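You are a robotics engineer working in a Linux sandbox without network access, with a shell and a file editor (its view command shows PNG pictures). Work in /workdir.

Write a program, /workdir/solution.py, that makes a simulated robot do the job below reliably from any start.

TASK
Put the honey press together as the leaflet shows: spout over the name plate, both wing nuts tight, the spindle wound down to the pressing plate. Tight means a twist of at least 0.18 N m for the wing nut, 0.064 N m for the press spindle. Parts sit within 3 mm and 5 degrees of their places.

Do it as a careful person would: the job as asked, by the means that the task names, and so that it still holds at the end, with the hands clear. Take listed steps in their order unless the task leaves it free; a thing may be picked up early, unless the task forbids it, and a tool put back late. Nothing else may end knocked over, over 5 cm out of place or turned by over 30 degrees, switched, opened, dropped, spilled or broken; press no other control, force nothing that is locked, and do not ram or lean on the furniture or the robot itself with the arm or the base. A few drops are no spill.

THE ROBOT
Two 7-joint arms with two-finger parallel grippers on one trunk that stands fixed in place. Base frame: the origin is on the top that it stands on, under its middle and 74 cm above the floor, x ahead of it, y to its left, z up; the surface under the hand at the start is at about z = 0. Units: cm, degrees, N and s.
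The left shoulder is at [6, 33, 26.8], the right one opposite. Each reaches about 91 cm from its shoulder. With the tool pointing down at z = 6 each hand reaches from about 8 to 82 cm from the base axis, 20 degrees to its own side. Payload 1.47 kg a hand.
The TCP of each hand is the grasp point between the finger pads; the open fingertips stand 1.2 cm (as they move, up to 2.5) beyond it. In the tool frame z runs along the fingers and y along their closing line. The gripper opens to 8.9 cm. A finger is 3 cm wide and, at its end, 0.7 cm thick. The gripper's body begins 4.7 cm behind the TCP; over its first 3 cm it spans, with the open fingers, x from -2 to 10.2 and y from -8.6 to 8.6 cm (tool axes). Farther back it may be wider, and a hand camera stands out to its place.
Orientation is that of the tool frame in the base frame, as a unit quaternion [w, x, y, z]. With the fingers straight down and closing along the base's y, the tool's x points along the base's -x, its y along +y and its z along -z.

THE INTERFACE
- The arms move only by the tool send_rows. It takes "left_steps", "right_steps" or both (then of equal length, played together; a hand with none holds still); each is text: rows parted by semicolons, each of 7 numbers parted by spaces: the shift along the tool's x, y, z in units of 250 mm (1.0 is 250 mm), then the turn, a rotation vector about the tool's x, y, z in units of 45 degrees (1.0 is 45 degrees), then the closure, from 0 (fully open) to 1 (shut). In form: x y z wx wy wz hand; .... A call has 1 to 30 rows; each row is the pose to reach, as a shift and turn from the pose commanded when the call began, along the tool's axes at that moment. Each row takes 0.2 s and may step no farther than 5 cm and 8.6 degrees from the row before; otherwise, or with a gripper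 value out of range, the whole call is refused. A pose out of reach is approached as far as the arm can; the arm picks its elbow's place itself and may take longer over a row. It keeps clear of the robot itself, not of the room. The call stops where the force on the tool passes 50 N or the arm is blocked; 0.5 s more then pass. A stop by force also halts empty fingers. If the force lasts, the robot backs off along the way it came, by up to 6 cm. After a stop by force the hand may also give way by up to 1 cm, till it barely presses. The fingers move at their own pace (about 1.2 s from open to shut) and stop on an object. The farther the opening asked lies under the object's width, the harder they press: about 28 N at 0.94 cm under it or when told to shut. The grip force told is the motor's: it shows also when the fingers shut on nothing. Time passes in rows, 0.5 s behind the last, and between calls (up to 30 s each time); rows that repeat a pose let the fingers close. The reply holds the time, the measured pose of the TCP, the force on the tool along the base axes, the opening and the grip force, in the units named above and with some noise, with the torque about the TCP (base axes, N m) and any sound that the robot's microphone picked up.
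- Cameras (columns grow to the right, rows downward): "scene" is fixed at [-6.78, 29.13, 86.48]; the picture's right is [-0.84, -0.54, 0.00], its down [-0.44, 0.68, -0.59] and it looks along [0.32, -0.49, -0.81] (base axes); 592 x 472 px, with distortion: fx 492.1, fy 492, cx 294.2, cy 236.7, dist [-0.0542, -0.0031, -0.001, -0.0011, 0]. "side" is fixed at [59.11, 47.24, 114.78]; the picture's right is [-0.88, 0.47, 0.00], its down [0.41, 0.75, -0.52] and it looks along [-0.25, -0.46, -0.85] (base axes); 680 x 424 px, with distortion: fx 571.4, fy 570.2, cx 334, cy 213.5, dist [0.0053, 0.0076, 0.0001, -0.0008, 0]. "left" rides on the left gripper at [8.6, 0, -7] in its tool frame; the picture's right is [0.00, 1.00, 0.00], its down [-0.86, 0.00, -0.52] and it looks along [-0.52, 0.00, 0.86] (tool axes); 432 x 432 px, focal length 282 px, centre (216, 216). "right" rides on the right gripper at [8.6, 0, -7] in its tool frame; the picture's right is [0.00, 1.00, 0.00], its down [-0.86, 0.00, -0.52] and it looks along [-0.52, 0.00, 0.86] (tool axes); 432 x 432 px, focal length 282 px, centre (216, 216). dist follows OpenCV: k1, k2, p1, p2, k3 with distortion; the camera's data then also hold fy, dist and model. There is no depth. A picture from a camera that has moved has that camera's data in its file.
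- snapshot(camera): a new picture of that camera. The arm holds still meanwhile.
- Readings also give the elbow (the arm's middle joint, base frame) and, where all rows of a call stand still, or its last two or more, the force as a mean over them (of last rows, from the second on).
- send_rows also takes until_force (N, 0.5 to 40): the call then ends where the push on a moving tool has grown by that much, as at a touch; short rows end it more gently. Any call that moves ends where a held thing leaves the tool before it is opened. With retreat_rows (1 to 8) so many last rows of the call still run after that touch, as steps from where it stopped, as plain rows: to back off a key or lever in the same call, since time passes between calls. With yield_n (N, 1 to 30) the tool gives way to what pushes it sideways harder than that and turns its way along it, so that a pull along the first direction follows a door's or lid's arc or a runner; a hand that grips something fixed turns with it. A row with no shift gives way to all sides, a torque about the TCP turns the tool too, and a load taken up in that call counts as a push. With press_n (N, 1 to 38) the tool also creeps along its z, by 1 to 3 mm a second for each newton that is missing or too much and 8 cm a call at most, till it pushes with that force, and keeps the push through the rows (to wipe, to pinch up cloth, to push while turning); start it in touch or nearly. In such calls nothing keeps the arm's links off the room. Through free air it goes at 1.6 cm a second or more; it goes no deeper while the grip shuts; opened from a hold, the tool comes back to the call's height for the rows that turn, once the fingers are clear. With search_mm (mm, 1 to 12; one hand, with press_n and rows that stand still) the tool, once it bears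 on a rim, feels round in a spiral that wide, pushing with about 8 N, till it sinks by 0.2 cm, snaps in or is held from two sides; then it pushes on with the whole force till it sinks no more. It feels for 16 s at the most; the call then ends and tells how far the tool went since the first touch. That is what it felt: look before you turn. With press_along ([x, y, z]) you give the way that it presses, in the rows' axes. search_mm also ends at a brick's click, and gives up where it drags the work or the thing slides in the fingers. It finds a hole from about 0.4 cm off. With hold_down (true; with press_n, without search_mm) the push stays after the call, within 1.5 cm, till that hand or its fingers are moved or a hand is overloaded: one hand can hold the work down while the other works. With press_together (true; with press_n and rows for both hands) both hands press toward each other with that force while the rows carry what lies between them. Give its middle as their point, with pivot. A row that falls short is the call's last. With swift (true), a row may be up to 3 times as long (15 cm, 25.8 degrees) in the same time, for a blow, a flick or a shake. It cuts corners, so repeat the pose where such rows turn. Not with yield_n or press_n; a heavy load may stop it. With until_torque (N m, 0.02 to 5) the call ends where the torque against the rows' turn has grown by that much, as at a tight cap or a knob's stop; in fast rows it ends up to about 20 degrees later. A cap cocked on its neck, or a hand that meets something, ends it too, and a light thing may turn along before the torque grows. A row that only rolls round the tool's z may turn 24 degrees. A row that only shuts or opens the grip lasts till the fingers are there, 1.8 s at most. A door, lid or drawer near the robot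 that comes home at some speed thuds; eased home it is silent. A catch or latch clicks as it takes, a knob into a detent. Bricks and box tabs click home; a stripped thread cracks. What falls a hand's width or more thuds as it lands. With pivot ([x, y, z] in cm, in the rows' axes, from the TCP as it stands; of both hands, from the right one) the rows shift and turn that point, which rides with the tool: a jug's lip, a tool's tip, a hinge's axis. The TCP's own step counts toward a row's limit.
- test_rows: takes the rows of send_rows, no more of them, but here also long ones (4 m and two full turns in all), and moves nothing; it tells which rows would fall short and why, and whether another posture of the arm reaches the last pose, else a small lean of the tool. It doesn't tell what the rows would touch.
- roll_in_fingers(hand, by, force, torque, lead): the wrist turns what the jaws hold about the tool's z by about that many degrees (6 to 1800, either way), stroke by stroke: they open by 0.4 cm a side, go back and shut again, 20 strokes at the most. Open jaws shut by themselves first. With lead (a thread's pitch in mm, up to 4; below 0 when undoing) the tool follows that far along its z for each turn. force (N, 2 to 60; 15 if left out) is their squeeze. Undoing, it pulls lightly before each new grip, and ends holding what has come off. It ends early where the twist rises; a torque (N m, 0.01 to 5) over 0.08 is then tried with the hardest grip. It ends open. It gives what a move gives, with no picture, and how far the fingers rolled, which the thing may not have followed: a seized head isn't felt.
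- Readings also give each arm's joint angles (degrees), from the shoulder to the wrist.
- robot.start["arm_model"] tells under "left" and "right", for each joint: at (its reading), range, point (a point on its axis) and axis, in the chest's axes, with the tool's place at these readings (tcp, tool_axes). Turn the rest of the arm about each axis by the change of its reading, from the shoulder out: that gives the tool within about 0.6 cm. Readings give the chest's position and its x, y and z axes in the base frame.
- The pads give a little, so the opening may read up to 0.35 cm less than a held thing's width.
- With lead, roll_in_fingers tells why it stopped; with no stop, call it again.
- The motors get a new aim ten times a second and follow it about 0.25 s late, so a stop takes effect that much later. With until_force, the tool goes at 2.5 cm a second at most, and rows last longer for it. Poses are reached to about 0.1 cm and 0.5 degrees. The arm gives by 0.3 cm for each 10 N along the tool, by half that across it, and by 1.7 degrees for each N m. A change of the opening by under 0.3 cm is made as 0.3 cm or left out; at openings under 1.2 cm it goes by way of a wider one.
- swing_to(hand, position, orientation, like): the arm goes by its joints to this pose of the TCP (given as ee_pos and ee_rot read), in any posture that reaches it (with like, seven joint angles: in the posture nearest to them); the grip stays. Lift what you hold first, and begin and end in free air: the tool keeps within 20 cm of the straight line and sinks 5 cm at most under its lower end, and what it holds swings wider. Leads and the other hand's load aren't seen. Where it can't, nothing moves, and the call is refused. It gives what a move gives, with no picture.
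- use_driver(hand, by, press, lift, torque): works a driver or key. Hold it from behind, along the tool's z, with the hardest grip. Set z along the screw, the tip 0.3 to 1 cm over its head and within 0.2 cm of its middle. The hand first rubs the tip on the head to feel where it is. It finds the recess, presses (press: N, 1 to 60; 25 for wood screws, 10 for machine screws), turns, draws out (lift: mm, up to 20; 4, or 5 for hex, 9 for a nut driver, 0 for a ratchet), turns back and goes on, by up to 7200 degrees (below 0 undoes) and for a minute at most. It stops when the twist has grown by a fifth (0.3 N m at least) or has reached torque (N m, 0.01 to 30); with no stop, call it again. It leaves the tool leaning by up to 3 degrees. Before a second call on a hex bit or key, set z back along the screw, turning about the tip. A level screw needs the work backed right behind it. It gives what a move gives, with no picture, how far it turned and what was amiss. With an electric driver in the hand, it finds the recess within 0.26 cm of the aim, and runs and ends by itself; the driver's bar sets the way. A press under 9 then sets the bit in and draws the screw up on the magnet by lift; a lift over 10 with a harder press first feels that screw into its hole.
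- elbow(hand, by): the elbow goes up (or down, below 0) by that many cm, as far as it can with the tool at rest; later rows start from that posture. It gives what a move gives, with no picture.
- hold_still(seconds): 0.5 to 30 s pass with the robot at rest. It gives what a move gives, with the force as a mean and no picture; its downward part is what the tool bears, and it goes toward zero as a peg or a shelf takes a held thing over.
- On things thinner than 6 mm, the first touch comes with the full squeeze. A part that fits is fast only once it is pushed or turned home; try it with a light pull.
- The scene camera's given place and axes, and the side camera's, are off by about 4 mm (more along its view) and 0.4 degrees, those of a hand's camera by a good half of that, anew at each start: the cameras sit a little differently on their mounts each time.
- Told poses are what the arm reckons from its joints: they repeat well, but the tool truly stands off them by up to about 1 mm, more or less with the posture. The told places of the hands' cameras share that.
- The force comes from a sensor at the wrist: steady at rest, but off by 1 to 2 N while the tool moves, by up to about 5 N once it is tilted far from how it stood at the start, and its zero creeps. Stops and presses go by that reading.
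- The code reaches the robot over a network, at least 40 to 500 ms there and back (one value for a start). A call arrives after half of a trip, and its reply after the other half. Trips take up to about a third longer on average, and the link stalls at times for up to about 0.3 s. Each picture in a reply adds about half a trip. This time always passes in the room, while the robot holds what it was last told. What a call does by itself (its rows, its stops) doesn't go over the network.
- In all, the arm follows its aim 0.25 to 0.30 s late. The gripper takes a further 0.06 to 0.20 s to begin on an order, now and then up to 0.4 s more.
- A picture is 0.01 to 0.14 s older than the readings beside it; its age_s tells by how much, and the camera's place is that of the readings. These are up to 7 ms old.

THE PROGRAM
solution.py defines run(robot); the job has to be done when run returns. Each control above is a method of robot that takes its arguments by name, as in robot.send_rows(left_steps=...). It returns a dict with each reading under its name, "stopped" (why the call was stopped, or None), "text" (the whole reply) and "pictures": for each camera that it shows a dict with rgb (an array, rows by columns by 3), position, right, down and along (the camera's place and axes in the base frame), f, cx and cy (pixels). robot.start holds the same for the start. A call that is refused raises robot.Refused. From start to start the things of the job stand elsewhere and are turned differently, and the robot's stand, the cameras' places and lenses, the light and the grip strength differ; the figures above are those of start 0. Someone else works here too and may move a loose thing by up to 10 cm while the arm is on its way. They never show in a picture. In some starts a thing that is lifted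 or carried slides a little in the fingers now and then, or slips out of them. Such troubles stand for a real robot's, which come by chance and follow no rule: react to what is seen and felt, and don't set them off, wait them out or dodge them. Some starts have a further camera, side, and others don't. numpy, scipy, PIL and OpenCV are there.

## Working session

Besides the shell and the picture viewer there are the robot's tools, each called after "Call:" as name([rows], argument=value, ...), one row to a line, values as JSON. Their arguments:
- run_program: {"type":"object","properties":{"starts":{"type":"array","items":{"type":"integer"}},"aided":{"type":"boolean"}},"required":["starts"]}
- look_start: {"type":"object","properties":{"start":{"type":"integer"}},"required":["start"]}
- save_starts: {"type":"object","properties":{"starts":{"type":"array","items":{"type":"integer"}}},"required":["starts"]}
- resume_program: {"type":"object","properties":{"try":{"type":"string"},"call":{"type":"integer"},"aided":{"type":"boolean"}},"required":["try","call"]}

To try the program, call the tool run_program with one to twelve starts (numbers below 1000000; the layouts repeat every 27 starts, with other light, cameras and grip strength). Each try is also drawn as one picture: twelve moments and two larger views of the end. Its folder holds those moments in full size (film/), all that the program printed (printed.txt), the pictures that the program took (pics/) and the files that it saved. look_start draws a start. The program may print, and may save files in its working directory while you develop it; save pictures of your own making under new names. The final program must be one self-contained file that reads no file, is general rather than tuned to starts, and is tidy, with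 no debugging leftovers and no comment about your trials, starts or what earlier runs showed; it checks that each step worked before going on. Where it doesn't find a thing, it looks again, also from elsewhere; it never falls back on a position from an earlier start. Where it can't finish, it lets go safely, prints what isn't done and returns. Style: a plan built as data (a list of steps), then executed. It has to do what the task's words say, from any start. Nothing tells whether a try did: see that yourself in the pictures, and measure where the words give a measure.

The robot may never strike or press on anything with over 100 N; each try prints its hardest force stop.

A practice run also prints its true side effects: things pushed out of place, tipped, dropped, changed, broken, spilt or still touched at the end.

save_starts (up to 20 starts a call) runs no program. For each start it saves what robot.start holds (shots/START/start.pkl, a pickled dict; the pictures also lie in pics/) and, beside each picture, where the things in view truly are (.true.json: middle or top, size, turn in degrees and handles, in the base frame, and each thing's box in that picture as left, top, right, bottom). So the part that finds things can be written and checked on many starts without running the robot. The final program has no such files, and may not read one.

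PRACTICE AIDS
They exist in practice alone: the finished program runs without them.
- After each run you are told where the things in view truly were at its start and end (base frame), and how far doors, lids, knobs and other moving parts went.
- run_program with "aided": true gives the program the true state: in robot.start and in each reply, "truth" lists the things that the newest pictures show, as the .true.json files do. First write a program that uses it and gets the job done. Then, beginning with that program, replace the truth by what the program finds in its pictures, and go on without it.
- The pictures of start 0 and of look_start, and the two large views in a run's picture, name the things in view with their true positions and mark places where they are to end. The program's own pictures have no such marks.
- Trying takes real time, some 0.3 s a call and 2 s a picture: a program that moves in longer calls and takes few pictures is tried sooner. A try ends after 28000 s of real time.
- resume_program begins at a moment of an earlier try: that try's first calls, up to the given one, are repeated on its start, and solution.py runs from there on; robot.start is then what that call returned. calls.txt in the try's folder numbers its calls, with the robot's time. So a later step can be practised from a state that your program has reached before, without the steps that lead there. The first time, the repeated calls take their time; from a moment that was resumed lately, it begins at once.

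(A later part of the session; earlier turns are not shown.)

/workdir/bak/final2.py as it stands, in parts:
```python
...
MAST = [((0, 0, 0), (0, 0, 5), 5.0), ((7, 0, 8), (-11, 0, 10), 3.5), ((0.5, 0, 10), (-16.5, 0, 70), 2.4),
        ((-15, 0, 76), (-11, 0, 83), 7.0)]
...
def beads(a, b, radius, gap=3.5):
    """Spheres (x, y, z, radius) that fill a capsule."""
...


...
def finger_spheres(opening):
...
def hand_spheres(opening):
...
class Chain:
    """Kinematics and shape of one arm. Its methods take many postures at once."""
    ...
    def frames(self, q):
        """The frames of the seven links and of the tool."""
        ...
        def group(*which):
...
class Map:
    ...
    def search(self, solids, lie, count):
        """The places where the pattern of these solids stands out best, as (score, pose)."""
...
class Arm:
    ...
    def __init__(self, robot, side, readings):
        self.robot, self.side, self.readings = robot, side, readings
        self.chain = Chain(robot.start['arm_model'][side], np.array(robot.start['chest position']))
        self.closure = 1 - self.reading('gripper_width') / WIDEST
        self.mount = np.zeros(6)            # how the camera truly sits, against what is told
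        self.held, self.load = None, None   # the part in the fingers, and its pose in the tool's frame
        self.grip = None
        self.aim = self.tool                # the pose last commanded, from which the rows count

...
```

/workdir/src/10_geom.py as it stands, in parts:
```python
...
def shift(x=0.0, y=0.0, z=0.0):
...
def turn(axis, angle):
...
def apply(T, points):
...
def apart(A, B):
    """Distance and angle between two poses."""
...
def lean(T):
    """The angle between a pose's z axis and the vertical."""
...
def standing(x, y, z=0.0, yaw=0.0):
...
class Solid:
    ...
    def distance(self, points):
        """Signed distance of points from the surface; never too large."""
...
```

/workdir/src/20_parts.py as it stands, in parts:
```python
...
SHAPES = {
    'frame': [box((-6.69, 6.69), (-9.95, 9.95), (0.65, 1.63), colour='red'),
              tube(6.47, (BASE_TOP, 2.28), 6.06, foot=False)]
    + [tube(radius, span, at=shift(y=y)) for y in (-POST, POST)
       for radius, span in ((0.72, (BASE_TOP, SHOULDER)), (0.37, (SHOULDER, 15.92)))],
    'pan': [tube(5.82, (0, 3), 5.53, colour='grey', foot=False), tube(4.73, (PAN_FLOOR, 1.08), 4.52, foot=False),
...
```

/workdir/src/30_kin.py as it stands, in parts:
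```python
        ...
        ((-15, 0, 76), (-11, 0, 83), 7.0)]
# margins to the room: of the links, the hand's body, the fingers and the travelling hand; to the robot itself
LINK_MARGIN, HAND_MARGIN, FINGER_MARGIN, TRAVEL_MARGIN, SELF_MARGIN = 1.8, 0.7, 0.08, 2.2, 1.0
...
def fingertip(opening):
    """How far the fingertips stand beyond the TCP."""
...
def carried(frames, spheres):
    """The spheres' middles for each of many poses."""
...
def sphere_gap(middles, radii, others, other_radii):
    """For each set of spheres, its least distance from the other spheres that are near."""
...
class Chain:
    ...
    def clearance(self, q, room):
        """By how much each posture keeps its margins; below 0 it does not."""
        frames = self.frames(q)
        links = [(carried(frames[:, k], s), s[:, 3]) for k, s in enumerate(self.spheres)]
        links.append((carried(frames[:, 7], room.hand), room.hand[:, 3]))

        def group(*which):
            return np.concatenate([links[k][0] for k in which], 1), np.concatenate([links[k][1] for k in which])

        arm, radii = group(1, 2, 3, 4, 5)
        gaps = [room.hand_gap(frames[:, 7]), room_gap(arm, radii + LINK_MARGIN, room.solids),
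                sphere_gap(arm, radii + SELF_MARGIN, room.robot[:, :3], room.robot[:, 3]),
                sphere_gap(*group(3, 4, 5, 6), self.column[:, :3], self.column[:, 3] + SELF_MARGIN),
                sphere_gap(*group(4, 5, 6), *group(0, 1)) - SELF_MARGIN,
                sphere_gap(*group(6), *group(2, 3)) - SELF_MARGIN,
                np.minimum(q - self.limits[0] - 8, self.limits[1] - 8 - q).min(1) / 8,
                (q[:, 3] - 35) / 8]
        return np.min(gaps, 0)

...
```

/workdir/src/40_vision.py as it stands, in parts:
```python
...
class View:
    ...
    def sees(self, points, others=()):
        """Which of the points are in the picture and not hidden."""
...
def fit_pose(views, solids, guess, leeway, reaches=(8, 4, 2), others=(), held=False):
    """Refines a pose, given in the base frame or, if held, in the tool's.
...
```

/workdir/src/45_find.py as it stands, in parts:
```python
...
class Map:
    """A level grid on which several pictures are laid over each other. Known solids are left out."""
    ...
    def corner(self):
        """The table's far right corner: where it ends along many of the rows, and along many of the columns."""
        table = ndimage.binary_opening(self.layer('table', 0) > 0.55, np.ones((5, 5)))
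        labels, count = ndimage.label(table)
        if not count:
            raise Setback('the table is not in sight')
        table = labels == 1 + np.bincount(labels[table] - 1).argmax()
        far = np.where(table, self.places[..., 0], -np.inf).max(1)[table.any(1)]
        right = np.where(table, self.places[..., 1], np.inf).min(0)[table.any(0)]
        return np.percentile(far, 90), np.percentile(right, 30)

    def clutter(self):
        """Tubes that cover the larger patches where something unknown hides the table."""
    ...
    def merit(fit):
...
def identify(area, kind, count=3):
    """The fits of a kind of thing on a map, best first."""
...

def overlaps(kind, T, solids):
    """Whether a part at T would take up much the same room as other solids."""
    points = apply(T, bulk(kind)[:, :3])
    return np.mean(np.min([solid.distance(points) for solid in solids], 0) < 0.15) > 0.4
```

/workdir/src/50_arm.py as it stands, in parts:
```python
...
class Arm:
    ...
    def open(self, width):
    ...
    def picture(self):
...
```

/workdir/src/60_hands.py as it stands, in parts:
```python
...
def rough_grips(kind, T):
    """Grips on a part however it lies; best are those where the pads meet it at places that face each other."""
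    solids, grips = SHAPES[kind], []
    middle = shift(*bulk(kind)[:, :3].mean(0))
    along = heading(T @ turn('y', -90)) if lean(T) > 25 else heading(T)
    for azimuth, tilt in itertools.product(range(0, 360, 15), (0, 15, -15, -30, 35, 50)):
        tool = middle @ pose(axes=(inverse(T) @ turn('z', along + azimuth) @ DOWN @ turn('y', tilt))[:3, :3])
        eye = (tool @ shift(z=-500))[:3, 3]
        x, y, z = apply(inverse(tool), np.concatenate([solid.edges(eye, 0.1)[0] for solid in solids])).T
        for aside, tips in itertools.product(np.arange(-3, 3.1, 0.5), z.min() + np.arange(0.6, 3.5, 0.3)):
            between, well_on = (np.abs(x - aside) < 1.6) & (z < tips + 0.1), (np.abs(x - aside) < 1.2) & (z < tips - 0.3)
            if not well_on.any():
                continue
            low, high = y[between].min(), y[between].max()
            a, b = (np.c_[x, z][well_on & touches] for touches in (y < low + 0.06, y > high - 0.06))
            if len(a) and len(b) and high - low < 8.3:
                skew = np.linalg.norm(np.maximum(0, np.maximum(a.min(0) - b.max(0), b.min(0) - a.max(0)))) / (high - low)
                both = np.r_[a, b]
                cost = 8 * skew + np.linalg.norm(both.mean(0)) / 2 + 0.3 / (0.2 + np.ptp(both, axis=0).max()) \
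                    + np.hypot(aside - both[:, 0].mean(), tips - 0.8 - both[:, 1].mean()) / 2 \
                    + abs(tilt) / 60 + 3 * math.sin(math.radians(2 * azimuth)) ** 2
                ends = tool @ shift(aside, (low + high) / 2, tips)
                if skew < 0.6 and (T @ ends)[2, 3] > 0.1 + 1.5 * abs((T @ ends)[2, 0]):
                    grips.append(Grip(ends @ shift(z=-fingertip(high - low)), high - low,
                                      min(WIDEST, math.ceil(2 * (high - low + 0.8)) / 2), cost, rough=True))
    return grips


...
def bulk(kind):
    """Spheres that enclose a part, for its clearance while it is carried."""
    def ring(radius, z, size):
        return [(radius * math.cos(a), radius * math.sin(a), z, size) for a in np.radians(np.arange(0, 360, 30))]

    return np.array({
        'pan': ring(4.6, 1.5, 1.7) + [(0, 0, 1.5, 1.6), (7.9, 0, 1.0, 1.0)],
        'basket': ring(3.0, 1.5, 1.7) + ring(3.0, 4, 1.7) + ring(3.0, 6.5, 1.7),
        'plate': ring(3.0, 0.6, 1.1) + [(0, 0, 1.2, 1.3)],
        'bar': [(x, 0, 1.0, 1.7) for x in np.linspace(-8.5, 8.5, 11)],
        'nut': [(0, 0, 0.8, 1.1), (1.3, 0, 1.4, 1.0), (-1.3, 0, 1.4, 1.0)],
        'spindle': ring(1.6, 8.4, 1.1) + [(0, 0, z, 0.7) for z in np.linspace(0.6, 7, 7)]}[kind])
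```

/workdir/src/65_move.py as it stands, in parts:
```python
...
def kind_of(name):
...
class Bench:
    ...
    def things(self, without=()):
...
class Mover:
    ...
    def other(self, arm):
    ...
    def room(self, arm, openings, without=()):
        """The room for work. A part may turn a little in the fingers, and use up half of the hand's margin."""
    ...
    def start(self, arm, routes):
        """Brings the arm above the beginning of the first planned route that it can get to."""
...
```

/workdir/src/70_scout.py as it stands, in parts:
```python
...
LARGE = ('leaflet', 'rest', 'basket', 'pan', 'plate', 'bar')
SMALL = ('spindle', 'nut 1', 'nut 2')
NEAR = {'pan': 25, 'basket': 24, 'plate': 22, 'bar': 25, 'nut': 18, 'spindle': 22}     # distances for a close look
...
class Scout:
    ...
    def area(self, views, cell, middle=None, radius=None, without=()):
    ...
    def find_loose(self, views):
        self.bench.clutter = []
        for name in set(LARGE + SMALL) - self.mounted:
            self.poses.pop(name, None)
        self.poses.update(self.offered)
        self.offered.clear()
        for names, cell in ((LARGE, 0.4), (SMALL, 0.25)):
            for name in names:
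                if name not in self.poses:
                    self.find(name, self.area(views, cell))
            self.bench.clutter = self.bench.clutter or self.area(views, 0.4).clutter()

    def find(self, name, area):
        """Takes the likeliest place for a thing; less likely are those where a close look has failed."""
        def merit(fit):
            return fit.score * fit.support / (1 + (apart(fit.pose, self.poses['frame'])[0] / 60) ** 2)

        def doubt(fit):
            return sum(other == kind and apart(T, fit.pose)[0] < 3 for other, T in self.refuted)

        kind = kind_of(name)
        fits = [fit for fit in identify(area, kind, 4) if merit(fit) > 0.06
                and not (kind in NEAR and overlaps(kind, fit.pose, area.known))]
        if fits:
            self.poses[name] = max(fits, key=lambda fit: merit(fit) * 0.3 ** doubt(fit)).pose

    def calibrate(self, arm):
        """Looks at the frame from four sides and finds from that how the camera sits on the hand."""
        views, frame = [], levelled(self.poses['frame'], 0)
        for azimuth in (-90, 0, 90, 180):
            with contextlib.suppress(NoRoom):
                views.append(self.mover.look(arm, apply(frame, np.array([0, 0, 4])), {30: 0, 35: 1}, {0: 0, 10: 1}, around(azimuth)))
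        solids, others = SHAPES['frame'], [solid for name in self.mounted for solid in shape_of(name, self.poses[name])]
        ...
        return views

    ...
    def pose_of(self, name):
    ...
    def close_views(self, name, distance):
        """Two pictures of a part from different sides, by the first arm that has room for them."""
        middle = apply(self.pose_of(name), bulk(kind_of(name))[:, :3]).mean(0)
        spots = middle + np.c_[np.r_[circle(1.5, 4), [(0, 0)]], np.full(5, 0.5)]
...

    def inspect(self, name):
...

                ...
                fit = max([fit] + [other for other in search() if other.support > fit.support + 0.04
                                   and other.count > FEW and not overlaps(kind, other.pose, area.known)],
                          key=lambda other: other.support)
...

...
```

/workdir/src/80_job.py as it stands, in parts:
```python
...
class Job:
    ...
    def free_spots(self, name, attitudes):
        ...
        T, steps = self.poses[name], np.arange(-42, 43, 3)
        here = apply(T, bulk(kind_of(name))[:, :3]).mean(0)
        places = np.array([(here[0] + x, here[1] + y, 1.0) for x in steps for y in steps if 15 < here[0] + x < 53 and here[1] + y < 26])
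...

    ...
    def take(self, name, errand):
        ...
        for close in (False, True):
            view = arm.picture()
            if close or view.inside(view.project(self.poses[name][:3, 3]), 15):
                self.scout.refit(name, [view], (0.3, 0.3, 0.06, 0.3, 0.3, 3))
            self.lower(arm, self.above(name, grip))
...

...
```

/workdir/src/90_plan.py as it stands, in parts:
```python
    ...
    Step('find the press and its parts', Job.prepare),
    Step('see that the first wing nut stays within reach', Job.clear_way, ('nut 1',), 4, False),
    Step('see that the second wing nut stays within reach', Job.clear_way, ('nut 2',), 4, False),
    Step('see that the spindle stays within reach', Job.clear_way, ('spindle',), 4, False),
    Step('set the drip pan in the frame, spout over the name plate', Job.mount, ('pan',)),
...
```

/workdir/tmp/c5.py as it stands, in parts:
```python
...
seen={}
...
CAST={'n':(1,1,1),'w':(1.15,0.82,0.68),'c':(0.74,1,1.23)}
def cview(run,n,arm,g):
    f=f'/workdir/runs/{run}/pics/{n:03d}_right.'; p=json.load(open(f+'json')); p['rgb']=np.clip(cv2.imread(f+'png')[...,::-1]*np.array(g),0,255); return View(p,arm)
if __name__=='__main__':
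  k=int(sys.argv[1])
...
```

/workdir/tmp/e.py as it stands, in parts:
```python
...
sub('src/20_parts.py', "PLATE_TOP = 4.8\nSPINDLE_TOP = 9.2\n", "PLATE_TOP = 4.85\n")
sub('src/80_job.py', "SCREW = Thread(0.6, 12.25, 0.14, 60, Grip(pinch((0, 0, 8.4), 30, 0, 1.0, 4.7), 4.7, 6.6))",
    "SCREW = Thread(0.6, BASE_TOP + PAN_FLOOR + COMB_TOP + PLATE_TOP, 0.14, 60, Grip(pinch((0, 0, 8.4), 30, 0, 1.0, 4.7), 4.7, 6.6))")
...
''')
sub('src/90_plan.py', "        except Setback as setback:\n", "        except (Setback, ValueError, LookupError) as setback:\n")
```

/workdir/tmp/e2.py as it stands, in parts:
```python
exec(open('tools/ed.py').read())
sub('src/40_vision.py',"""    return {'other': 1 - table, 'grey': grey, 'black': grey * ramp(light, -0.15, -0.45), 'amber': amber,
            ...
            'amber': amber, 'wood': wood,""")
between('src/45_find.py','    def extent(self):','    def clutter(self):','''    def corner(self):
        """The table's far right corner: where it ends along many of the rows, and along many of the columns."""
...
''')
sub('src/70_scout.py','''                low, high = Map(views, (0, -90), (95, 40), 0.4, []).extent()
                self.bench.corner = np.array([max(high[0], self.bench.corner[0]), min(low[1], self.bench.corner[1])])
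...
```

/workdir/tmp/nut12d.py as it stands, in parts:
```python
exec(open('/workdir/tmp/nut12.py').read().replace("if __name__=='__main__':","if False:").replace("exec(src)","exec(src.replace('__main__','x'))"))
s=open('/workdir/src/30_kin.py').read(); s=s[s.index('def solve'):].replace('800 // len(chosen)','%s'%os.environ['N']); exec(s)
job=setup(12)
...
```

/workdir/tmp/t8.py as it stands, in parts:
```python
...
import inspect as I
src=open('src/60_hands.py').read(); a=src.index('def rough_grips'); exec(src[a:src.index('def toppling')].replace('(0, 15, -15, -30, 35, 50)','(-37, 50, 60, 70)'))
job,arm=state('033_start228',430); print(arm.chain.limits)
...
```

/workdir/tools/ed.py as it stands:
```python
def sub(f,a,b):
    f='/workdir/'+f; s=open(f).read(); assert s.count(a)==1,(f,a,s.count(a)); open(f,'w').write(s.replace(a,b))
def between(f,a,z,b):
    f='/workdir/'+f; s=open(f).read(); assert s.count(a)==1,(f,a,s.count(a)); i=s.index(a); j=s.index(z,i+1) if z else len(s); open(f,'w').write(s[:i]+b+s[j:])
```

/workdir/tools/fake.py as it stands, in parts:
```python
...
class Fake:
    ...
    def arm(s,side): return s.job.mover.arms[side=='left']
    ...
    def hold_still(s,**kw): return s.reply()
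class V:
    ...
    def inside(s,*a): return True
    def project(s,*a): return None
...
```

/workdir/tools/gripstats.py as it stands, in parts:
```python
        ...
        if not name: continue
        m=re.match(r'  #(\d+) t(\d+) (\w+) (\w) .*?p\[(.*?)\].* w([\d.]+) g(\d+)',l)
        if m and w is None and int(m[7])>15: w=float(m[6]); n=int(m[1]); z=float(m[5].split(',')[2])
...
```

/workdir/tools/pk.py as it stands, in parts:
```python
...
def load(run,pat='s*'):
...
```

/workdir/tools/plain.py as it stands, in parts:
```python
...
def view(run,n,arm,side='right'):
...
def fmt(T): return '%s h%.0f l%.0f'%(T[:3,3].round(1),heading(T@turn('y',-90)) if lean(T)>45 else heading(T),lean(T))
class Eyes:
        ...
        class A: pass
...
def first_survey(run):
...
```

```bash
cd /workdir && cat tmp/o0.txt tmp/o1.txt | python3 -c "
import sys,re,numpy as np
R=np.array([[float(v) for v in m] for l in sys.stdin for m in re.findall(r'x (\S+) max (\S+) end (\S+) y (\S+) min (\S+) end (\S+)',l)])
print(R.min(0),R.max(0),R.mean(0).round(2))"; grep -n "corner" tools/fake.py | head; grep -h "corner" runs/033*/log.txt | cut -c1-30 | sort | uniq -c
cat > tmp/e3.py <<'E'
exec(open('tools/ed.py').read())
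between('src/45_find.py','def overlaps(kind, T, solids):',None,'')
s=open('src/45_find.py').read().rstrip('\n')+'\n\n'; open('src/45_find.py','w').write(s)
sub('src/60_hands.py',"""for z in np.linspace(0.6, 7, 7)]}[kind])
""","""for z in np.linspace(0.6, 7, 7)]}[kind])


def middle_of(kind, T):
    return apply(T, bulk(kind)[:, :3].mean(0))


""")
sub('src/60_hands.py',"middle = shift(*bulk(kind)[:, :3].mean(0))","middle = shift(*middle_of(kind, np.eye(4)))")
sub('src/80_job.py',"here = apply(T, bulk(kind_of(name))[:, :3]).mean(0)","here = middle_of(kind_of(name), T)")
sub('src/70_scout.py',"middle = apply(self.pose_of(name), bulk(kind_of(name))[:, :3]).mean(0)","middle = middle_of(kind_of(name), self.pose_of(name))")
sub('src/70_scout.py',"""        fits = [fit for fit in identify(area, kind, 4) if merit(fit) > 0.06
                and not (kind in NEAR and overlaps(kind, fit.pose, area.known))]
""","""        fits = [fit for fit in identify(area, kind, 4)
                if merit(fit) > 0.06 and not (kind in NEAR and self.overlaps(name, fit.pose, area.known))]
""")
sub('src/70_scout.py',"not overlaps(kind, other.pose, area.known)","not self.overlaps(name, other.pose, area.known)")
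sub('src/70_scout.py',"""    def calibrate(self, arm):""","""    def overlaps(self, name, T, solids):
        \"\"\"Whether a part at T would take up much the same room as other solids, or as its twin.\"\"\"
        kind = kind_of(name)
        points = apply(T, bulk(kind)[:, :3])
        twins = [middle_of(kind, twin) for other, twin in self.poses.items() if other != name and kind_of(other) == kind]
        return np.mean(np.min([solid.distance(points) for solid in solids], 0) < 0.15) > 0.4 \\
            or any(math.dist(twin, middle_of(kind, T)) < 1.8 for twin in twins)

    def calibrate(self, arm):""")
sub('src/70_scout.py',"""        self.bench.clutter = []
        for name in set(LARGE""","""        self.bench.clutter = []
        before = {name: self.poses[name] for name in NUTS if name in self.poses.keys() - self.mounted - self.offered.keys()}
        for name in set(LARGE""")
sub('src/70_scout.py',"""self.area(views, 0.4).clutter()
""","""self.area(views, 0.4).clutter()
        if len(before) == 2 and self.poses.keys() >= before.keys():
            # The nuts look alike; the one that has moved least keeps its name.
            old, new = min(itertools.product(NUTS, NUTS), key=lambda pair: apart(before[pair[0]], self.poses[pair[1]])[0])
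            self.poses[old], self.poses[new] = self.poses[new], self.poses[old]
""")
sub('src/70_scout.py',"SMALL = ('spindle', 'nut 1', 'nut 2')","NUTS = ('nut 1', 'nut 2')\nSMALL = ('spindle', *NUTS)")
sub('src/80_job.py',"""            view = arm.picture()
            if close or view.inside(view.project(self.poses[name][:3, 3]), 15):
""","""            view, points = arm.picture(), apply(self.poses[name], bulk(kind_of(name))[:, :3])
            if close or view.sees(points, self.bench.things([name])).mean() > 0.7:
""")
sub('src/90_plan.py',"('nut 1',), 4, False","('nut 1',), 6, False")
sub('src/90_plan.py',"('nut 2',), 4, False","('nut 2',), 6, False")
sub('src/90_plan.py',"('spindle',), 4, False","('spindle',), 6, False")
E
python3 tmp/e3.py; python3 tmp/c4.py | cut -c1-330 | grep -v "^   "; tail -5 src/45_find.py; head -3 src/70_scout.py; tail -5 src/60_hands.py; head -3 src/65_move.py
```

```text
[ 17.8  38.   38.  -37.9 -37.9 -37.7] [ 40.6  40.6  40.4 -36.5 -36.9 -36.7] [ 36.53  39.73  39.71 -37.3  -37.44 -37.31]
68:                job.mover.look(arm,(x,max(y,job.bench.corner[1]+15),0),{52:0,46:1},{24:0,12:.7},around(az)); n+=1
69:                job.bench.corner=r.true.corner.copy()
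     11     corner [ 67.6 -63.2] clutt
     15     corner [ 68.  -53.2] clutt
      5     corner [ 68.  -63.2] clutt
      4     corner [ 72.  -63.6] clutt
     10     corner [ 72. -48.] clutter
      8     corner [ 72.4 -48. ] clutt
      8     corner [ 72.8 -48. ] clutt
     15     corner [ 72.8 -53.2] clutt
     15     corner [ 72.8 -68. ] clutt
      4     corner [ 73.2 -63.2] clutt
frame [ 28.1 -25.4   0. ] h-0 l0; leaflet [ 56.  -29.2   0. ] h-1 l0; rest [ 41.1 -23.   -0. ] h86 l0; basket [ 20.1 -47.4  -0. ] h0 l0; pan [17.3 -1.8 -0. ] h75 l0; plate [ 36.5 -42.8   0. ] h0 l0; bar [35.8 -3.5 -0. ] h79 l0; spindle [ 41.2 -23.2   0.8] h56 l1; nut 1 [44.1 -9.   0.9] h-165 l92; nut 2 [ 18.9 -31.7   0.6] h98 l1
(160, 167) the nut is no longer where it was
frame [ 28.1 -25.4   0. ] h-0 l0; leaflet [ 56.  -29.2   0. ] h-1 l1; rest [ 41.1 -23.   -0. ] h86 l0; basket [ 20.2 -47.4  -0. ] h0 l0; pan [17.4 -1.8  0. ] h76 l0; plate [ 36.5 -42.8  -0. ] h0 l0; bar [35.9 -3.5  0. ] h80 l0; spindle [ 41.  -23.1   0.8] h56 l1; nut 1 [44.2 -9.   1. ] h-168 l94; nut 2 [ 19.5 -31.9   0.8] h-177 
(211, 219) [ 19.5 -31.8   0.9] h-168 l92
frame [ 28.1 -25.4   0. ] h-0 l0; leaflet [ 56.1 -29.2  -0. ] h-1 l0; rest [ 41.2 -23.   -0. ] h86 l0; basket [ 20.2 -47.4  -0. ] h0 l0; pan [17.3 -1.8 -0. ] h75 l0; plate [ 36.6 -42.8  -0. ] h0 l0; bar [35.9 -3.5 -0. ] h79 l0; spindle [ 41.1 -23.2   0.9] h55 l1; nut 1 [44.1 -9.   1. ] h-166 l92; nut 2 [ 19.5 -31.8   0.8] h-170 
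(264, 271) [ 19.5 -31.8   1. ] h-168 l91
    for azimuth, angle in itertools.product(range(0, 360, 45), (9, 20)):
        tip = shift(*middle) @ turn('z', azimuth) @ turn('x', angle) @ turn('z', -azimuth) @ shift(*-middle)
        poses.append(shift(z=corners[:, 2].min() - apply(tip, corners)[:, 2].min()) @ tip @ T)
    return poses


# ---------------------------------------------------------------------------- looking about


def middle_of(kind, T):
    return apply(T, bulk(kind)[:, :3].mean(0))


# ---------------------------------------------------------------------------- moving about

PARKED = {'left': np.array([-10.0, -20, 0, 95, 0, 105, 0]), 'right': np.array([-8.0, -50, 8, 95, 0, 105, 0])}
```

```bash
cd /workdir && sed -i 's/np.percentile(right, 30)/np.percentile(right, 15)/' src/45_find.py && cat > tmp/c6.py <<'E'
import sys; K=int(sys.argv[1]); casts=sys.argv[2]; step=int(sys.argv[3]); __name__='x'
exec(open('/workdir/tmp/c5.py').read())
NAMES = {'drip pan': 'pan', 'comb basket': 'basket', 'pressing plate': 'plate', 'cross bar': 'bar', 'wing nut': 'nut', 'press spindle': 'spindle', 'spindle rest': 'rest', 'honey press frame': 'frame', 'honey press leaflet': 'leaflet'}
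def truth(st):
    th={}
    for f in glob.glob(f'/workdir/shots/{st%27}/pics/*.true.json'):
        for t in json.load(open(f))['things']:
            if t['name'] in NAMES: th[NAMES[t['name']],tuple(t['centre'])]=t
    return list(th)
for st,r in list(seen.items())[::-1][K::step]:
    if r[:3]=='033' and 0: continue
    for c in casts:
        if st in(273,217) and c!='n': continue
        g=CAST[c]; view=lambda run,n,arm:cview(run,n,arm,g)
        try: s=first_survey(r)
        except Setback as e: print(r,c,'SETBACK',e,flush=True); continue
        bad=[]
        for k,p in truth(st):
            if k in('leaflet','frame','rest'): d=min([math.dist(T[:2,3],p[:2]) for n,T in s.poses.items() if n==k]+[99])
            else: d=min([math.dist(middle_of(k,T)[:2],p[:2]) for n,T in s.poses.items() if kind_of(n)==k]+[99])
            if d>(3.2 if k=='spindle' else 1.6): bad.append((k,round(d,1)))
        print(r,c,bad or 'ok',flush=True)
E
export OMP_NUM_THREADS=1; time (timeout 560 python3 tmp/c6.py 0 n 2 > tmp/o0.txt 2>&1 & timeout 560 python3 tmp/c6.py 1 n 2 > tmp/o1.txt 2>&1; wait); cat tmp/o0.txt tmp/o1.txt | wc -l; cat tmp/o0.txt tmp/o1.txt | grep -v " ok$"
```

```text
70
real	6m27.112s
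user	12m37.809s
sys	0m5.773s
```

```bash
cd /workdir && export OMP_NUM_THREADS=1; time (timeout 560 python3 tmp/c6.py 0 w 2 > tmp/o0.txt 2>&1 & timeout 560 python3 tmp/c6.py 1 c 2 > tmp/o1.txt 2>&1; wait); cat tmp/o0.txt tmp/o1.txt | wc -l; cat tmp/o0.txt tmp/o1.txt | grep -v " ok$"
```

```text
68
034_start282 c [('pan', 1.6)]
real	6m17.084s
user	11m56.853s
sys	0m4.707s
```

```bash
cd /workdir && cat > tmp/c7.py <<'E'
exec(open('/workdir/tools/plain.py').read())
run='034_start280'; s=first_survey(run); arm=s.mover.arms[0]
print(s.poses['frame'][:3,3])
for n in (812,878):
    arm.opening=3.0; v=view(run,n,arm); T=v.tool; print(n,T[:3,3],'tilt',180-lean(T),'x',T[:3,0],'y',T[:3,1])
    for w in (2.5,3.0,3.5):
        tips=np.array([(x,sy*(w/2+t),fingertip(w)) for x in(-1.5,1.5) for sy in(-1,1) for t in (0,0.7)]); P=apply(T,tips); print(w,'maxx',P[P[:,0].argmax()],'minz',P[:,2].min())
    f=fit_pose([v],SHAPES['nut'],standing(19.5,-31.8,1.0,-168-90+180)@turn('x',90),(0.3,0.3,0.3,3,10,5),(12,5,2)); print(fmt(f.pose),f.support)
E
python3 tmp/c7.py; sed -n '765,775p' runs/034_start280/calls.txt | tr '\n' ';'; grep -n snapshot runs/034_start280/calls.txt | awk -F: '$1>720 && $1<800' | tr '\n' ' '
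```

```text
[ 28.06 -25.43   0.  ]
812 [ 18.24 -33.74   5.81] tilt 14.645072461292557 x [-0.52 -0.81  0.25] y [-0.84  0.54  0.  ]
2.5 maxx [ 20.32 -34.1    3.02] minz 3.0188945057482535
3.0 maxx [ 20.53 -34.23   3.04] minz 3.0398381260396605
3.5 maxx [ 20.75 -34.36   3.07] minz 3.071988439700096
[ 19.5 -31.8   0.8] h-168 l90 0.5158064085378674
878 [ 18.31 -33.6    5.83] tilt 14.960521005073701 x [-0.52 -0.81  0.26] y [-0.84  0.54 -0.  ]
2.5 maxx [ 20.39 -33.98   3.05] minz 3.0392630655010757
3.0 maxx [ 20.6  -34.11   3.07] minz 3.060267622890153
3.5 maxx [ 20.81 -34.24   3.1 ] minz 3.092462580461522
[ 19.5 -31.8   0.7] h-168 l90 0.5006132597621336
765 1299.4 s hold_still;766 1301.3 s send_rows;767 1303.2 s swing_to;768 1305.1 s swing_to;769 1307.8 s swing_to;770 1308.7 s send_rows;771 1309.5 s send_rows;772 1310.7 s hold_still;773 1310.8 s snapshot;774 1314.5 s send_rows;775 1315.4 s send_rows;727:727 1225.1 s snapshot 733:733 1233.6 s snapshot 738:738 1239.4 s snapshot 745:745 1249.2 s snapshot 754:754 1278.4 s snapshot 757:757 1287.9 s snapshot 773:773 1310.8 s snapshot 778:778 1317.5 s snapshot 783:783 1323.8 s snapshot 788:788 1330.0 s snapshot 793:793 1335.6 s snapshot 798:798 1340.4 s snapshot 
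```

```bash
cd /workdir && sed -n '750,765p' runs/034_start280/calls.txt | tr '\n' ';'; cat > solution.py <<'E'
def run(robot):
    print(robot.start['text'][:1500]); print(robot.start['stopped'])
    r = robot.hold_still(seconds=1); print(r['right_force'], r['right_ft_torque'], r['right_ee_pos'])
    robot.snapshot(camera='right'); robot.snapshot(camera='scene'); robot.snapshot(camera='side')
E
```

```text
750 1274.6 s swing_to;751 1276.3 s swing_to;752 1277.2 s send_rows;753 1278.3 s hold_still;754 1278.4 s snapshot;755 1286.6 s send_rows;756 1287.7 s hold_still;757 1287.9 s snapshot;758 1288.9 s send_rows;759 1289.7 s send_rows;760 1290.6 s send_rows;761 1291.5 s send_rows;762 1292.4 s send_rows;763 1294.5 s hold_still;764 1297.3 s send_rows;765 1299.4 s hold_still;
```

Call:
resume_program(try="034_start280", call=762, aided=true)

```text
start 280: the program ran to its end; ended at 1295 s after 4 calls; force stops 0; side effects: none; picture: runs/035_start280/film.png
truly, at the start (base frame, cm): drip pan middle [17.6, -0.5, 1.5], turned 165.0 degrees; comb basket middle [20.1, -47.6, 4.0], turned -6.0 degrees; pressing plate middle [36.5, -42.9, 2.4], turned -27.0 degrees; cross bar middle [35.8, -3.6, 1.2], turned -100.0 degrees; wing nut middle [43.0, -9.3, 0.9], turned -78.0 degrees; wing nut middle [15.9, -27.8, 0.9], turned -92.0 degrees; press spindle middle [41.1, -23.1, 5.4], turned 86.0 degrees; honey press leaflet middle [55.9, -29.2, 13.3], turned -90.0 degrees; spindle rest middle [41.1, -23.1, 2.0], turned -94.0 degrees; honey press frame middle [28.0, -25.5, 8.0], turned -90.0 degrees; feed lid middle [36.5, 24.0, 5.0], turned 90.0 degrees; cone strainer middle [22.0, 24.5, 4.0], turned -90.0 degrees
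truly, at the end (base frame, cm): drip pan middle [26.6, -25.5, 3.3], turned -89.0 degrees; comb basket middle [28.2, -25.5, 6.2], turned 83.0 degrees; pressing plate middle [28.2, -25.4, 9.8], turned 3.0 degrees; cross bar middle [28.1, -25.4, 14.7], turned -90.0 degrees; wing nut middle [28.0, -33.3, 16.1], turned -146.0 degrees; wing nut middle [18.4, -32.1, 0.9], turned -77.0 degrees; press spindle middle [41.1, -23.1, 5.4], turned 86.0 degrees; honey press frame middle [28.0, -25.5, 8.0], turned -90.0 degrees; spindle rest middle [41.1, -23.1, 2.0], turned -94.0 degrees; honey press leaflet middle [55.9, -29.2, 13.3], turned -90.0 degrees; juicer auger middle [40.5, 37.0, 4.1], turned -90.0 degrees; juicer leaflet middle [56.9, 49.5, 13.3], turned -90.0 degrees
time: 1292.4
left_ee_pos: [39.11, 38.83, 47.81]
left_ee_rot: [-0.001, 0.996, 0.086, 0.002]
left_force: [0.4, -0.3, 0.2]
left_ft_torque: [0.05, 0.0, 0.01]
left_gripper_width: 8.88
left_grasp_force: 0.1
left_joint angles: [-8.6, -20.1, -0.9, 95.1, -0.5, 104.8, 0.3]
left_elbow: [0.89, 32.32, 56.12]
right_ee_pos: [18.3, -33.75, 5.25]
right_ee_rot: [-0.117, -0.479, 0.868, -0.063]
right_force: [0.3, -0.8, -0.7]
right_ft_torque: [0.1, 0.05, -0.04]
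right_gripper_width: 2.48
right_grasp_force: 0.0
right_joint angles: [53.4, -2.9, -30.4, 161.4, 162.7, -35.2, -19.1]
right_elbow: [9.9, -32.09, 56.31]
right hand out of reach, approached as far as the arm can: row 1 (row 1: the arm would meet the robot's body; short by 0.4 cm and 0.0 degrees)
right joints allow a turn about the tool's z of: [10.0, 0.0]
chest position: [-0.0, -0.01, 26.8]
chest axes: [[1.0, 0.0, 0.0], [0.0, 1.0, 0.0], [0.0, 0.0, 1.0]]
None
[0.2, -0.8, -0.6] [0.1, 0.04, -0.03] [18.3, -33.75, 5.25]
```

```bash
cd /workdir && cp bak/final2.py solution.py; grep -h "would meet" runs/*/log.txt | wc -l; cat > tmp/k1.py <<'E'
exec(open('/workdir/tools/plain.py').read())
import pickle,re
st=pickle.load(open('/workdir/shots/0/start.pkl','rb'))
ch={s:Chain(st['arm_model'][s],np.array(st['chest position'])) for s in('left','right')}
def gaps(side,q,w):
    c=ch[side]; F=c.frames(np.array(q))[0]
    L=[np.c_[apply(F[k],s[:,:3]),s[:,3]] for k,s in enumerate(c.spheres)]+[np.c_[apply(F[7],hand_spheres(w)[:,:3]),hand_spheres(w)[:,3]],np.c_[apply(F[7],finger_spheres(w)[:,:3]),finger_spheres(w)[:,3]]]
    def g(A,B): return (np.linalg.norm(A[:,None,:3]-B[:,:3],axis=2)-A[:,None,3]-B[:,3]).min()
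    mast=np.concatenate([beads(*p) for p in MAST]); out={}
    for k in range(1,8): out[f'{k}-mast']=g(L[k],mast)
    for k in range(3,8): out[f'{k}-col']=g(L[k],c.column)
    for k in range(3,8):
        for j in (0,1): out[f'{k}-{j}']=g(L[k],L[j])
    for k,j in ((6,2),(6,3),(5,2),(4,2),(6,4)): out[f'{k}-{j}']=g(L[k],L[j])
    return out
def show(tag,side,q,w): 
    G=gaps(side,q,w); print(tag,side,np.round(q).astype(int),' '.join('%s %.1f'%kv for kv in sorted(G.items(),key=lambda kv:kv[1])[:6]))
if __name__=='__main__':
  show('280','right',[53.4,-2.9,-30.4,161.4,162.7,-35.2,-19.1],2.5)
  for f in sorted(glob.glob('/workdir/runs/*/log.txt')):
    last=None
    for l in open(f):
        if 'would meet' in l and ' q[' in l:
            q=eval(l[l.rindex(' q[')+2:]); side='right' if re.search(r'(send_rows|swing_to) r',l) else 'left'; w=float(re.search(r' w([\d.]+) g',l).group(1))
            if last is None or np.abs(np.array(q)-last).max()>5: show(f.split('/')[-2]+' '+re.search(r'would meet [^;]*; short by [\d.]+',l).group(0)[11:],side,q,w)
            last=np.array(q)
E
python3 tmp/k1.py
```

```text
26
280 right [ 53  -3 -30 161 163 -35 -19] 6-col 2.8 7-col 4.1 3-1 4.8 5-0 5.4 5-col 6.0 6-0 6.1
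017_start12 the other arm; short by 1.3 left [ 54  10  33 108 -12  80  15] 3-1 4.8 6-4 5.5 7-mast 11.1 6-mast 12.1 4-2 13.2 5-mast 13.8
021_start10 the robot's body; short by 1.2 right [ 48   5  17 153 163 -57  -9] 6-0 2.0 6-col 2.4 7-col 3.1 3-1 4.8 6-4 6.6 5-0 7.9
025_start118 the robot's body; short by 0.6 right [ 59  16  18 155 153 -46   0] 6-col 2.2 7-col 4.0 3-1 4.8 4-mast 5.6 6-0 6.0 6-4 6.3
```

```bash
cd /workdir && cat > tmp/k2.py <<'E'
__name__='x'
exec(open('/workdir/tmp/k1.py').read())
def who(side,q,w):
    c=ch[side]; T=c.frames(np.array(q))[0,7]; H=hand_spheres(w); P=apply(T,H[:,:3]); D=np.linalg.norm(P[:,None]-c.column[:,:3],axis=2)-H[:,None,3]-c.column[:,3]
    i,j=np.unravel_index(D.argmin(),D.shape); return 'hand %s col z%.0f'%(H[i].round(1),c.column[j,2])
for q,w in (([53.4,-2.9,-30.4,161.4,162.7,-35.2,-19.1],2.5),([48,5,17,153,163,-57,-9],3),([59,16,18,155,153,-46,0],3)): print('BAD',who('right',q,w))
R=[]
for f in sorted(glob.glob('/workdir/runs/0[23]*/s*_take.pkl'))+sorted(glob.glob('/workdir/runs/0[23]*/s*_inspect.pkl')):
    d=pickle.load(open(f,'rb')); s=d['cam']; q=d['reply'][s+'_joint angles']; w=d['reply'][s+'_gripper_width']; G=gaps(s,q,w)
    if min(G['6-col'],G['7-col'],G['5-col'],G['6-0'],G['5-0'],G['4-col'])<4: R.append((G['6-col'],f.split('runs/')[1],s,q,w))
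for g,f,s,q,w in sorted(R)[:45]:
    G=gaps(s,q,w); print(f,np.round(q).astype(int),' '.join('%s %.1f'%kv for kv in sorted(G.items(),key=lambda kv:kv[1])[:3]),who(s,q,w))
E
python3 tmp/k2.py
```

```text
BAD hand [ 0.   5.6 -4.6  1.3] col z9
BAD hand [ 8.7  0.  -8.3  2.8] col z22
BAD hand [ 0.   5.8 -4.7  1.3] col z9
025_start118/s0095_take.pkl [ 58  15  18 155 154 -46  -1] 6-col 2.1 7-col 4.0 3-1 4.8 hand [ 0.   5.6 -4.6  1.3] col z9
033_start10/s1290_take.pkl [ 56  17  23 154 154 -48   1] 6-col 2.5 7-col 3.8 4-mast 4.8 hand [ 0.   5.8 -4.7  1.3] col z9
025_start118/s0812_take.pkl [ 58  16  21 154 154 -47   0] 6-col 2.6 7-col 4.0 3-1 4.8 hand [ 0.   5.8 -4.6  1.3] col z9
025_start121/s0112_inspect.pkl [  0 -51  38 172  24  69 145] 6-col 2.9 3-1 3.1 6-0 4.0 hand [ 8.7  0.  -8.3  2.8] col z18
033_start13/s0411_inspect.pkl [  42  -49  -35  172  -22   68 -148] 6-col 3.0 6-0 4.1 3-1 4.5 hand [ 8.7  0.  -8.3  2.8] col z18
021_start13/s0078_inspect.pkl [ -7 -55  46 171  31  72 139] 3-1 2.3 6-col 3.0 4-1 3.2 hand [ 8.7  0.  -8.3  2.8] col z18
033_start13/s0428_take.pkl [  68  -23  -53  165  -16   66 -162] 6-col 3.1 3-1 4.8 6-0 5.3 hand [ 8.7  0.  -8.3  2.8] col z18
025_start127/s0094_take.pkl [ 56  36  38 155 127 -63  21] 5-mast 1.8 6-col 3.1 3-1 4.8 hand [ 0.   6.7 -5.2  1.3] col z9
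021_start19/s0574_take.pkl [ 58  35  37 155 128 -62  21] 5-mast 1.8 6-col 3.2 3-1 4.8 hand [ 0.   6.7 -5.3  1.3] col z9
033_start19/s0360_take.pkl [ 58  35  37 154 128 -62  20] 5-mast 1.7 6-col 3.3 3-1 4.8 hand [ 0.   6.7 -5.2  1.3] col z9
021_start10/s0777_take.pkl [ 130  -80  -81  166  -62  113 -150] 6-col 3.3 7-col 4.0 3-1 4.7 hand [ 8.7  0.  -8.3  2.8] col z18
021_start10/s0670_take.pkl [ 47 -16  13 147 167 -80 -24] 6-0 1.8 7-0 2.8 7-col 3.1 hand [ 0.   4.3 -3.6  1.4] col z22
025_start118/s0092_take.pkl [ 55 -18  13 147 164 -80 -29] 6-0 1.7 7-0 3.6 6-col 4.0 hand [ 0.   5.6 -4.6  1.3] col z22
033_start10/s1287_take.pkl [ 52 -17  18 147 166 -79 -28] 6-0 1.8 7-0 3.7 7-col 4.0 hand [ 0.   4.3 -3.6  1.4] col z22
024_start66/s0151_inspect.pkl [  8 -84  22 167  22  96  28] 6-1 1.9 6-0 2.3 7-0 4.0 hand [ 0.   6.8 -5.2  1.4] col z22
025_start118/s0809_take.pkl [ 54 -16  16 147 165 -79 -28] 6-0 1.9 7-0 3.7 7-col 4.1 hand [ 0.   4.3 -3.6  1.4] col z22
021_start19/s0571_take.pkl [ 43 -10  43 150 151 -76 -30] 6-0 2.6 4-mast 3.7 6-col 4.2 hand [ 0.   6.7 -5.3  1.3] col z22
033_start19/s0357_take.pkl [ 44  -9  42 150 151 -77 -29] 6-0 2.7 4-mast 3.6 6-col 4.2 hand [ 0.   6.7 -5.2  1.3] col z22
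025_start127/s0091_take.pkl [ 41 -10  45 150 152 -76 -31] 6-0 2.5 4-mast 3.5 6-col 4.2 hand [ 0.   6.7 -5.2  1.3] col z22
033_start25/s0814_inspect.pkl [ -20  -80  -36  164  -36   93 -120] 6-0 2.1 6-4 4.7 3-1 4.8 hand [ 8.7  0.  -8.3  2.8] col z22
032_start7/s0072_inspect.pkl [ 12 -76  12 163  11  92  60] 6-0 1.8 7-0 3.8 6-4 4.7 hand [ 0.   6.8 -5.2  1.4] col z22
021_start5/s0354_inspect.pkl [  2 -59  28 161  16  88 147] 6-0 1.8 6-1 3.2 3-1 4.8 hand [ 8.7  0.  -8.3  2.8] col z22
033_start2/s0083_take.pkl [ 19 -30  57 160   6  80 149] 6-0 3.6 3-1 3.9 7-col 4.1 hand [ 8.7  0.  -8.3  2.8] col z22
021_start10/s0960_inspect.pkl [ 36 -84  -9 170  -9  94  34] 6-0 2.2 3-1 4.6 6-4 4.8 hand [ -4.    0.  -10.    2.6] col z22
021_start10/s0914_inspect.pkl [ 36 -84  -9 170  -9  93  34] 6-0 2.3 3-1 4.6 6-4 4.8 hand [ -4.    0.  -10.    2.6] col z22
021_start10/s0774_take.pkl [ 134  -77  -46  149  -26  130 -147] 6-0 2.4 7-0 2.7 7-col 4.1 hand [ 0.   2.8 -2.5  1.4] col z22
021_start10/s1006_inspect.pkl [ 10 -83   7 170   7  93  12] 6-0 1.9 6-1 3.4 3-1 4.6 hand [ -4.    0.  -10.    2.6] col z22
033_start7/s0082_take.pkl [ 35 -24  34 163  -7  78 156] 7-col 3.6 3-1 4.8 6-col 5.5 hand [ 8.7  0.  -8.3  2.8] col z22
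021_start10/s0823_inspect.pkl [ 29 -82  -5 170  -4  93  28] 6-0 2.5 3-1 4.6 6-4 5.0 hand [ -4.    0.  -10.    2.6] col z22
032_start7/s0081_take.pkl [ 35 -23  33 163  -8  78 156] 7-col 3.5 3-1 4.8 6-col 5.5 hand [ 0.   5.7 -3.8  1.4] col z15
021_start10/s0868_inspect.pkl [ 10 -83   7 170   7  93  12] 6-0 1.9 6-1 3.4 3-1 4.6 hand [ -4.    0.  -10.    2.6] col z22
021_start10/s0663_inspect.pkl [  0 -83  12 169  12  94  17] 6-0 1.7 6-1 2.6 3-1 4.6 hand [-1.3  4.7 -5.5  0.8] col z22
021_start10/s0874_inspect.pkl [ 35 -82   1 170   1  93 -26] 6-0 2.3 6-1 3.6 3-1 4.6 hand [ -4.    0.  -10.    2.6] col z22
033_start10/s1279_inspect.pkl [  0 -83  12 169  12  94  17] 6-0 1.8 6-1 2.6 3-1 4.6 hand [-1.3  4.7 -5.5  0.8] col z22
021_start10/s1012_inspect.pkl [ 35 -82   1 170   1  93 -25] 6-0 2.3 6-1 3.7 3-1 4.6 hand [ -4.    0.  -10.    2.6] col z22
033_start25/s0146_inspect.pkl [ -23  -73  -33  164  -32   86 -121] 6-0 3.5 6-4 4.7 3-1 4.8 hand [ 8.7  0.  -8.3  2.8] col z22
021_start10/s0656_inspect.pkl [ -2 -85  21 168  21  96 -42] 6-0 1.8 6-1 2.0 3-1 4.7 hand [ -4.    0.  -10.    2.6] col z22
025_start118/s0085_inspect.pkl [ 35 -79  -4 169  -4  90  -1] 6-0 2.9 3-1 4.6 6-col 6.0 hand [ -4.    0.  -10.    2.6] col z22
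021_start10/s0167_inspect.pkl [ 33 -80   2 169   2  91 -27] 6-0 3.0 6-1 4.1 3-1 4.6 hand [ -4.    0.  -10.    2.6] col z22
033_start10/s1272_inspect.pkl [ -2 -85  21 168  21  96 -42] 6-0 1.9 6-1 2.1 3-1 4.7 hand [ -4.    0.  -10.    2.6] col z22
025_start118/s0079_inspect.pkl [ 21 -80   0 169   0  90  21] 6-0 2.9 3-1 4.6 6-4 5.2 hand [ -4.    0.  -10.    2.6] col z22
021_start10/s0766_inspect.pkl [ 33 -80   2 169   1  91 -27] 6-0 3.0 6-1 4.1 3-1 4.6 hand [ -4.    0.  -10.    2.6] col z22
021_start10/s0719_inspect.pkl [ 33 -80   2 169   2  91 -26] 6-0 3.0 6-1 4.1 3-1 4.6 hand [ -4.    0.  -10.    2.6] col z22
025_start118/s0140_inspect.pkl [ 12 -80   6 169   6  91  14] 6-0 2.7 6-1 4.2 3-1 4.6 hand [ -4.    0.  -10.    2.6] col z22
025_start118/s0801_inspect.pkl [ 33 -80   1 170   1  90 -27] 6-0 3.0 6-1 4.1 3-1 4.6 hand [ -4.    0.  -10.    2.6] col z22
```

```bash
cd /workdir && cat > tmp/e4.py <<'E'
exec(open('tools/ed.py').read())
sub('src/30_kin.py',"""        links.append((carried(frames[:, 7], room.hand), room.hand[:, 3]))
""","""        links += [(carried(frames[:, 7], s), s[:, 3]) for s in (room.hand, KNUCKLES)]
""")
sub('src/30_kin.py',"sphere_gap(*group(3, 4, 5, 6), self.column","sphere_gap(*group(3, 4, 5, 6, 7), self.column")
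sub('src/30_kin.py',"""# margins to the room:""","""KNUCKLES = np.array([(0, y, -6.0, 1.7) for y in (-7.3, 7.3)])    # the robot keeps these off its column, however far the jaws are shut
# margins to the room:""")
E
python3 - <<'E'
exec(open('/workdir/tools/plain.py').read())
print(hand_spheres(8.88)[:6], hand_spheres(2.5)[4:6])
E
```

```text
[[ 0.   -5.74 -3.8   1.4 ]
 [ 0.    5.74 -3.8   1.4 ]
 [ 0.   -6.82 -5.25  1.4 ]
 [ 0.    6.82 -5.25  1.4 ]
 [ 0.   -7.9  -6.7   1.3 ]
 [ 0.    7.9  -6.7   1.3 ]] [[ 0.   -5.61 -4.56  1.3 ]
 [ 0.    5.61 -4.56  1.3 ]]
```

```bash
cd /workdir && cat > tmp/k3.py <<'E'
__name__='x'
exec(open('/workdir/tmp/k1.py').read())
for n,q,w in (('BAD',[53.4,-2.9,-30.4,161.4,162.7,-35.2,-19.1],2.5),('BAD',[48,5,17,153,163,-57,-9],3),('BAD',[59,16,18,155,153,-46,0],3),('ok127',[56,36,38,155,127,-63,21],5.2),('118b',[56,17,23,154,154,-48,1],3),('ok',[55,-18,13,147,164,-80,-29],3)):
    G=gaps('right',q,8.88); print(n,' '.join('%s %.1f'%kv for kv in sorted(G.items(),key=lambda kv:kv[1])[:4]))
E
python3 tmp/k3.py; grep -n "would meet" -B3 -A3 runs/025_start118/log.txt | cut -c1-260 | head -40; grep -A8 "#1290 \|#1289 " runs/033_start10/log.txt | cut -c1-260 | head -12
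```

```text
BAD 6-col 2.1 7-col 2.3 3-1 4.8 5-0 5.4
BAD 7-col 1.0 6-0 2.1 6-col 2.2 3-1 4.8
BAD 7-col 1.5 6-col 1.6 3-1 4.8 4-mast 5.8
ok127 6-col 2.0 5-mast 2.2 3-1 4.8 7-col 5.0
118b 7-col 1.1 6-col 1.6 3-1 4.8 4-mast 4.8
ok 7-0 1.1 6-0 1.2 7-col 2.1 6-1 3.3
126-  #96 t180 send_rows r {'until_force': 6} p[16.22, -27.29, 5.69] F[0.9, 0.9, -1.1] T[-0.21, 0.09, -0.08] w2.48 g0    
127-  #97 t181 send_rows r  p[16.27, -27.26, 5.77] F[0.4, 0.9, -1.1] T[-0.2, 0.03, -0.04] w2.48 g0    
128-  #98 t182 send_rows r  p[16.21, -27.22, 5.71] F[0.7, 0.6, -0.6] T[-0.15, 0.08, -0.06] w2.48 g0    
129:  #99 t183 send_rows r {'until_force': 6} p[16.22, -27.17, 5.51] F[0.7, 1.2, -0.4] T[-0.18, 0.07, -0.06] w2.48 g0   right hand out of reach, approached as far as the arm can: row 1 (row 1: the arm would meet the robot's body; short by 0.6 cm and 0.0 degree
130-!!! take: something is in the way of the right hand
131-!! run_errand: something is in the way of the right hand
132->> recover []
  #1289 t2016 hold_still r {'seconds': 0.5} p[15.7, -26.36, 5.74] F[0.6, 0.1, -0.4] T[-0.01, 0.04, -0.09] w3.00 g0    
    refit nut 2 [ 16.93 -27.81   0.9 ] h-91.7 l89.7 r1 sup 0.65 n72 d[-0.02  0.01  0.02  0.02  0.04  0.  ] err[-0.07  0.03 -0.  ] dh0.3
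  #1291 t2017 send_rows r {'until_force': 6} p[15.71, -26.18, 5.74] F[0.5, 0.2, 0.0] T[0.01, 0.04, -0.07] w3.00 g0    
  #1292 t2018 send_rows r  p[15.78, -26.32, 5.74] F[0.7, 0.2, -0.1] T[-0.01, 0.06, -0.09] w3.00 g0    
  #1293 t2019 send_rows r  p[15.7, -26.21, 5.74] F[0.6, 0.1, -0.1] T[0.01, 0.04, -0.08] w3.00 g0    
  #1294 t2020 send_rows r {'until_force': 6} p[15.72, -26.22, 3.04] F[0.8, 0.2, 0.1] T[0.01, 0.08, -0.11] w3.00 g0    
  #1295 t2022 send_rows r  p[15.72, -26.22, 3.08] F[1.2, 0.4, 1.3] T[0.0, 0.06, -0.1] w1.68 g28    
  #1296 t2023 hold_still r {'seconds': 0.5} p[15.72, -26.22, 3.08] F[1.1, 0.5, 1.4] T[-0.03, 0.06, -0.11] w1.68 g28    
  #1297 t2024 send_rows r  p[15.7, -26.41, 8.98] F[0.7, -0.3, -0.6] T[0.04, 0.06, -0.08] w1.68 g28    
```

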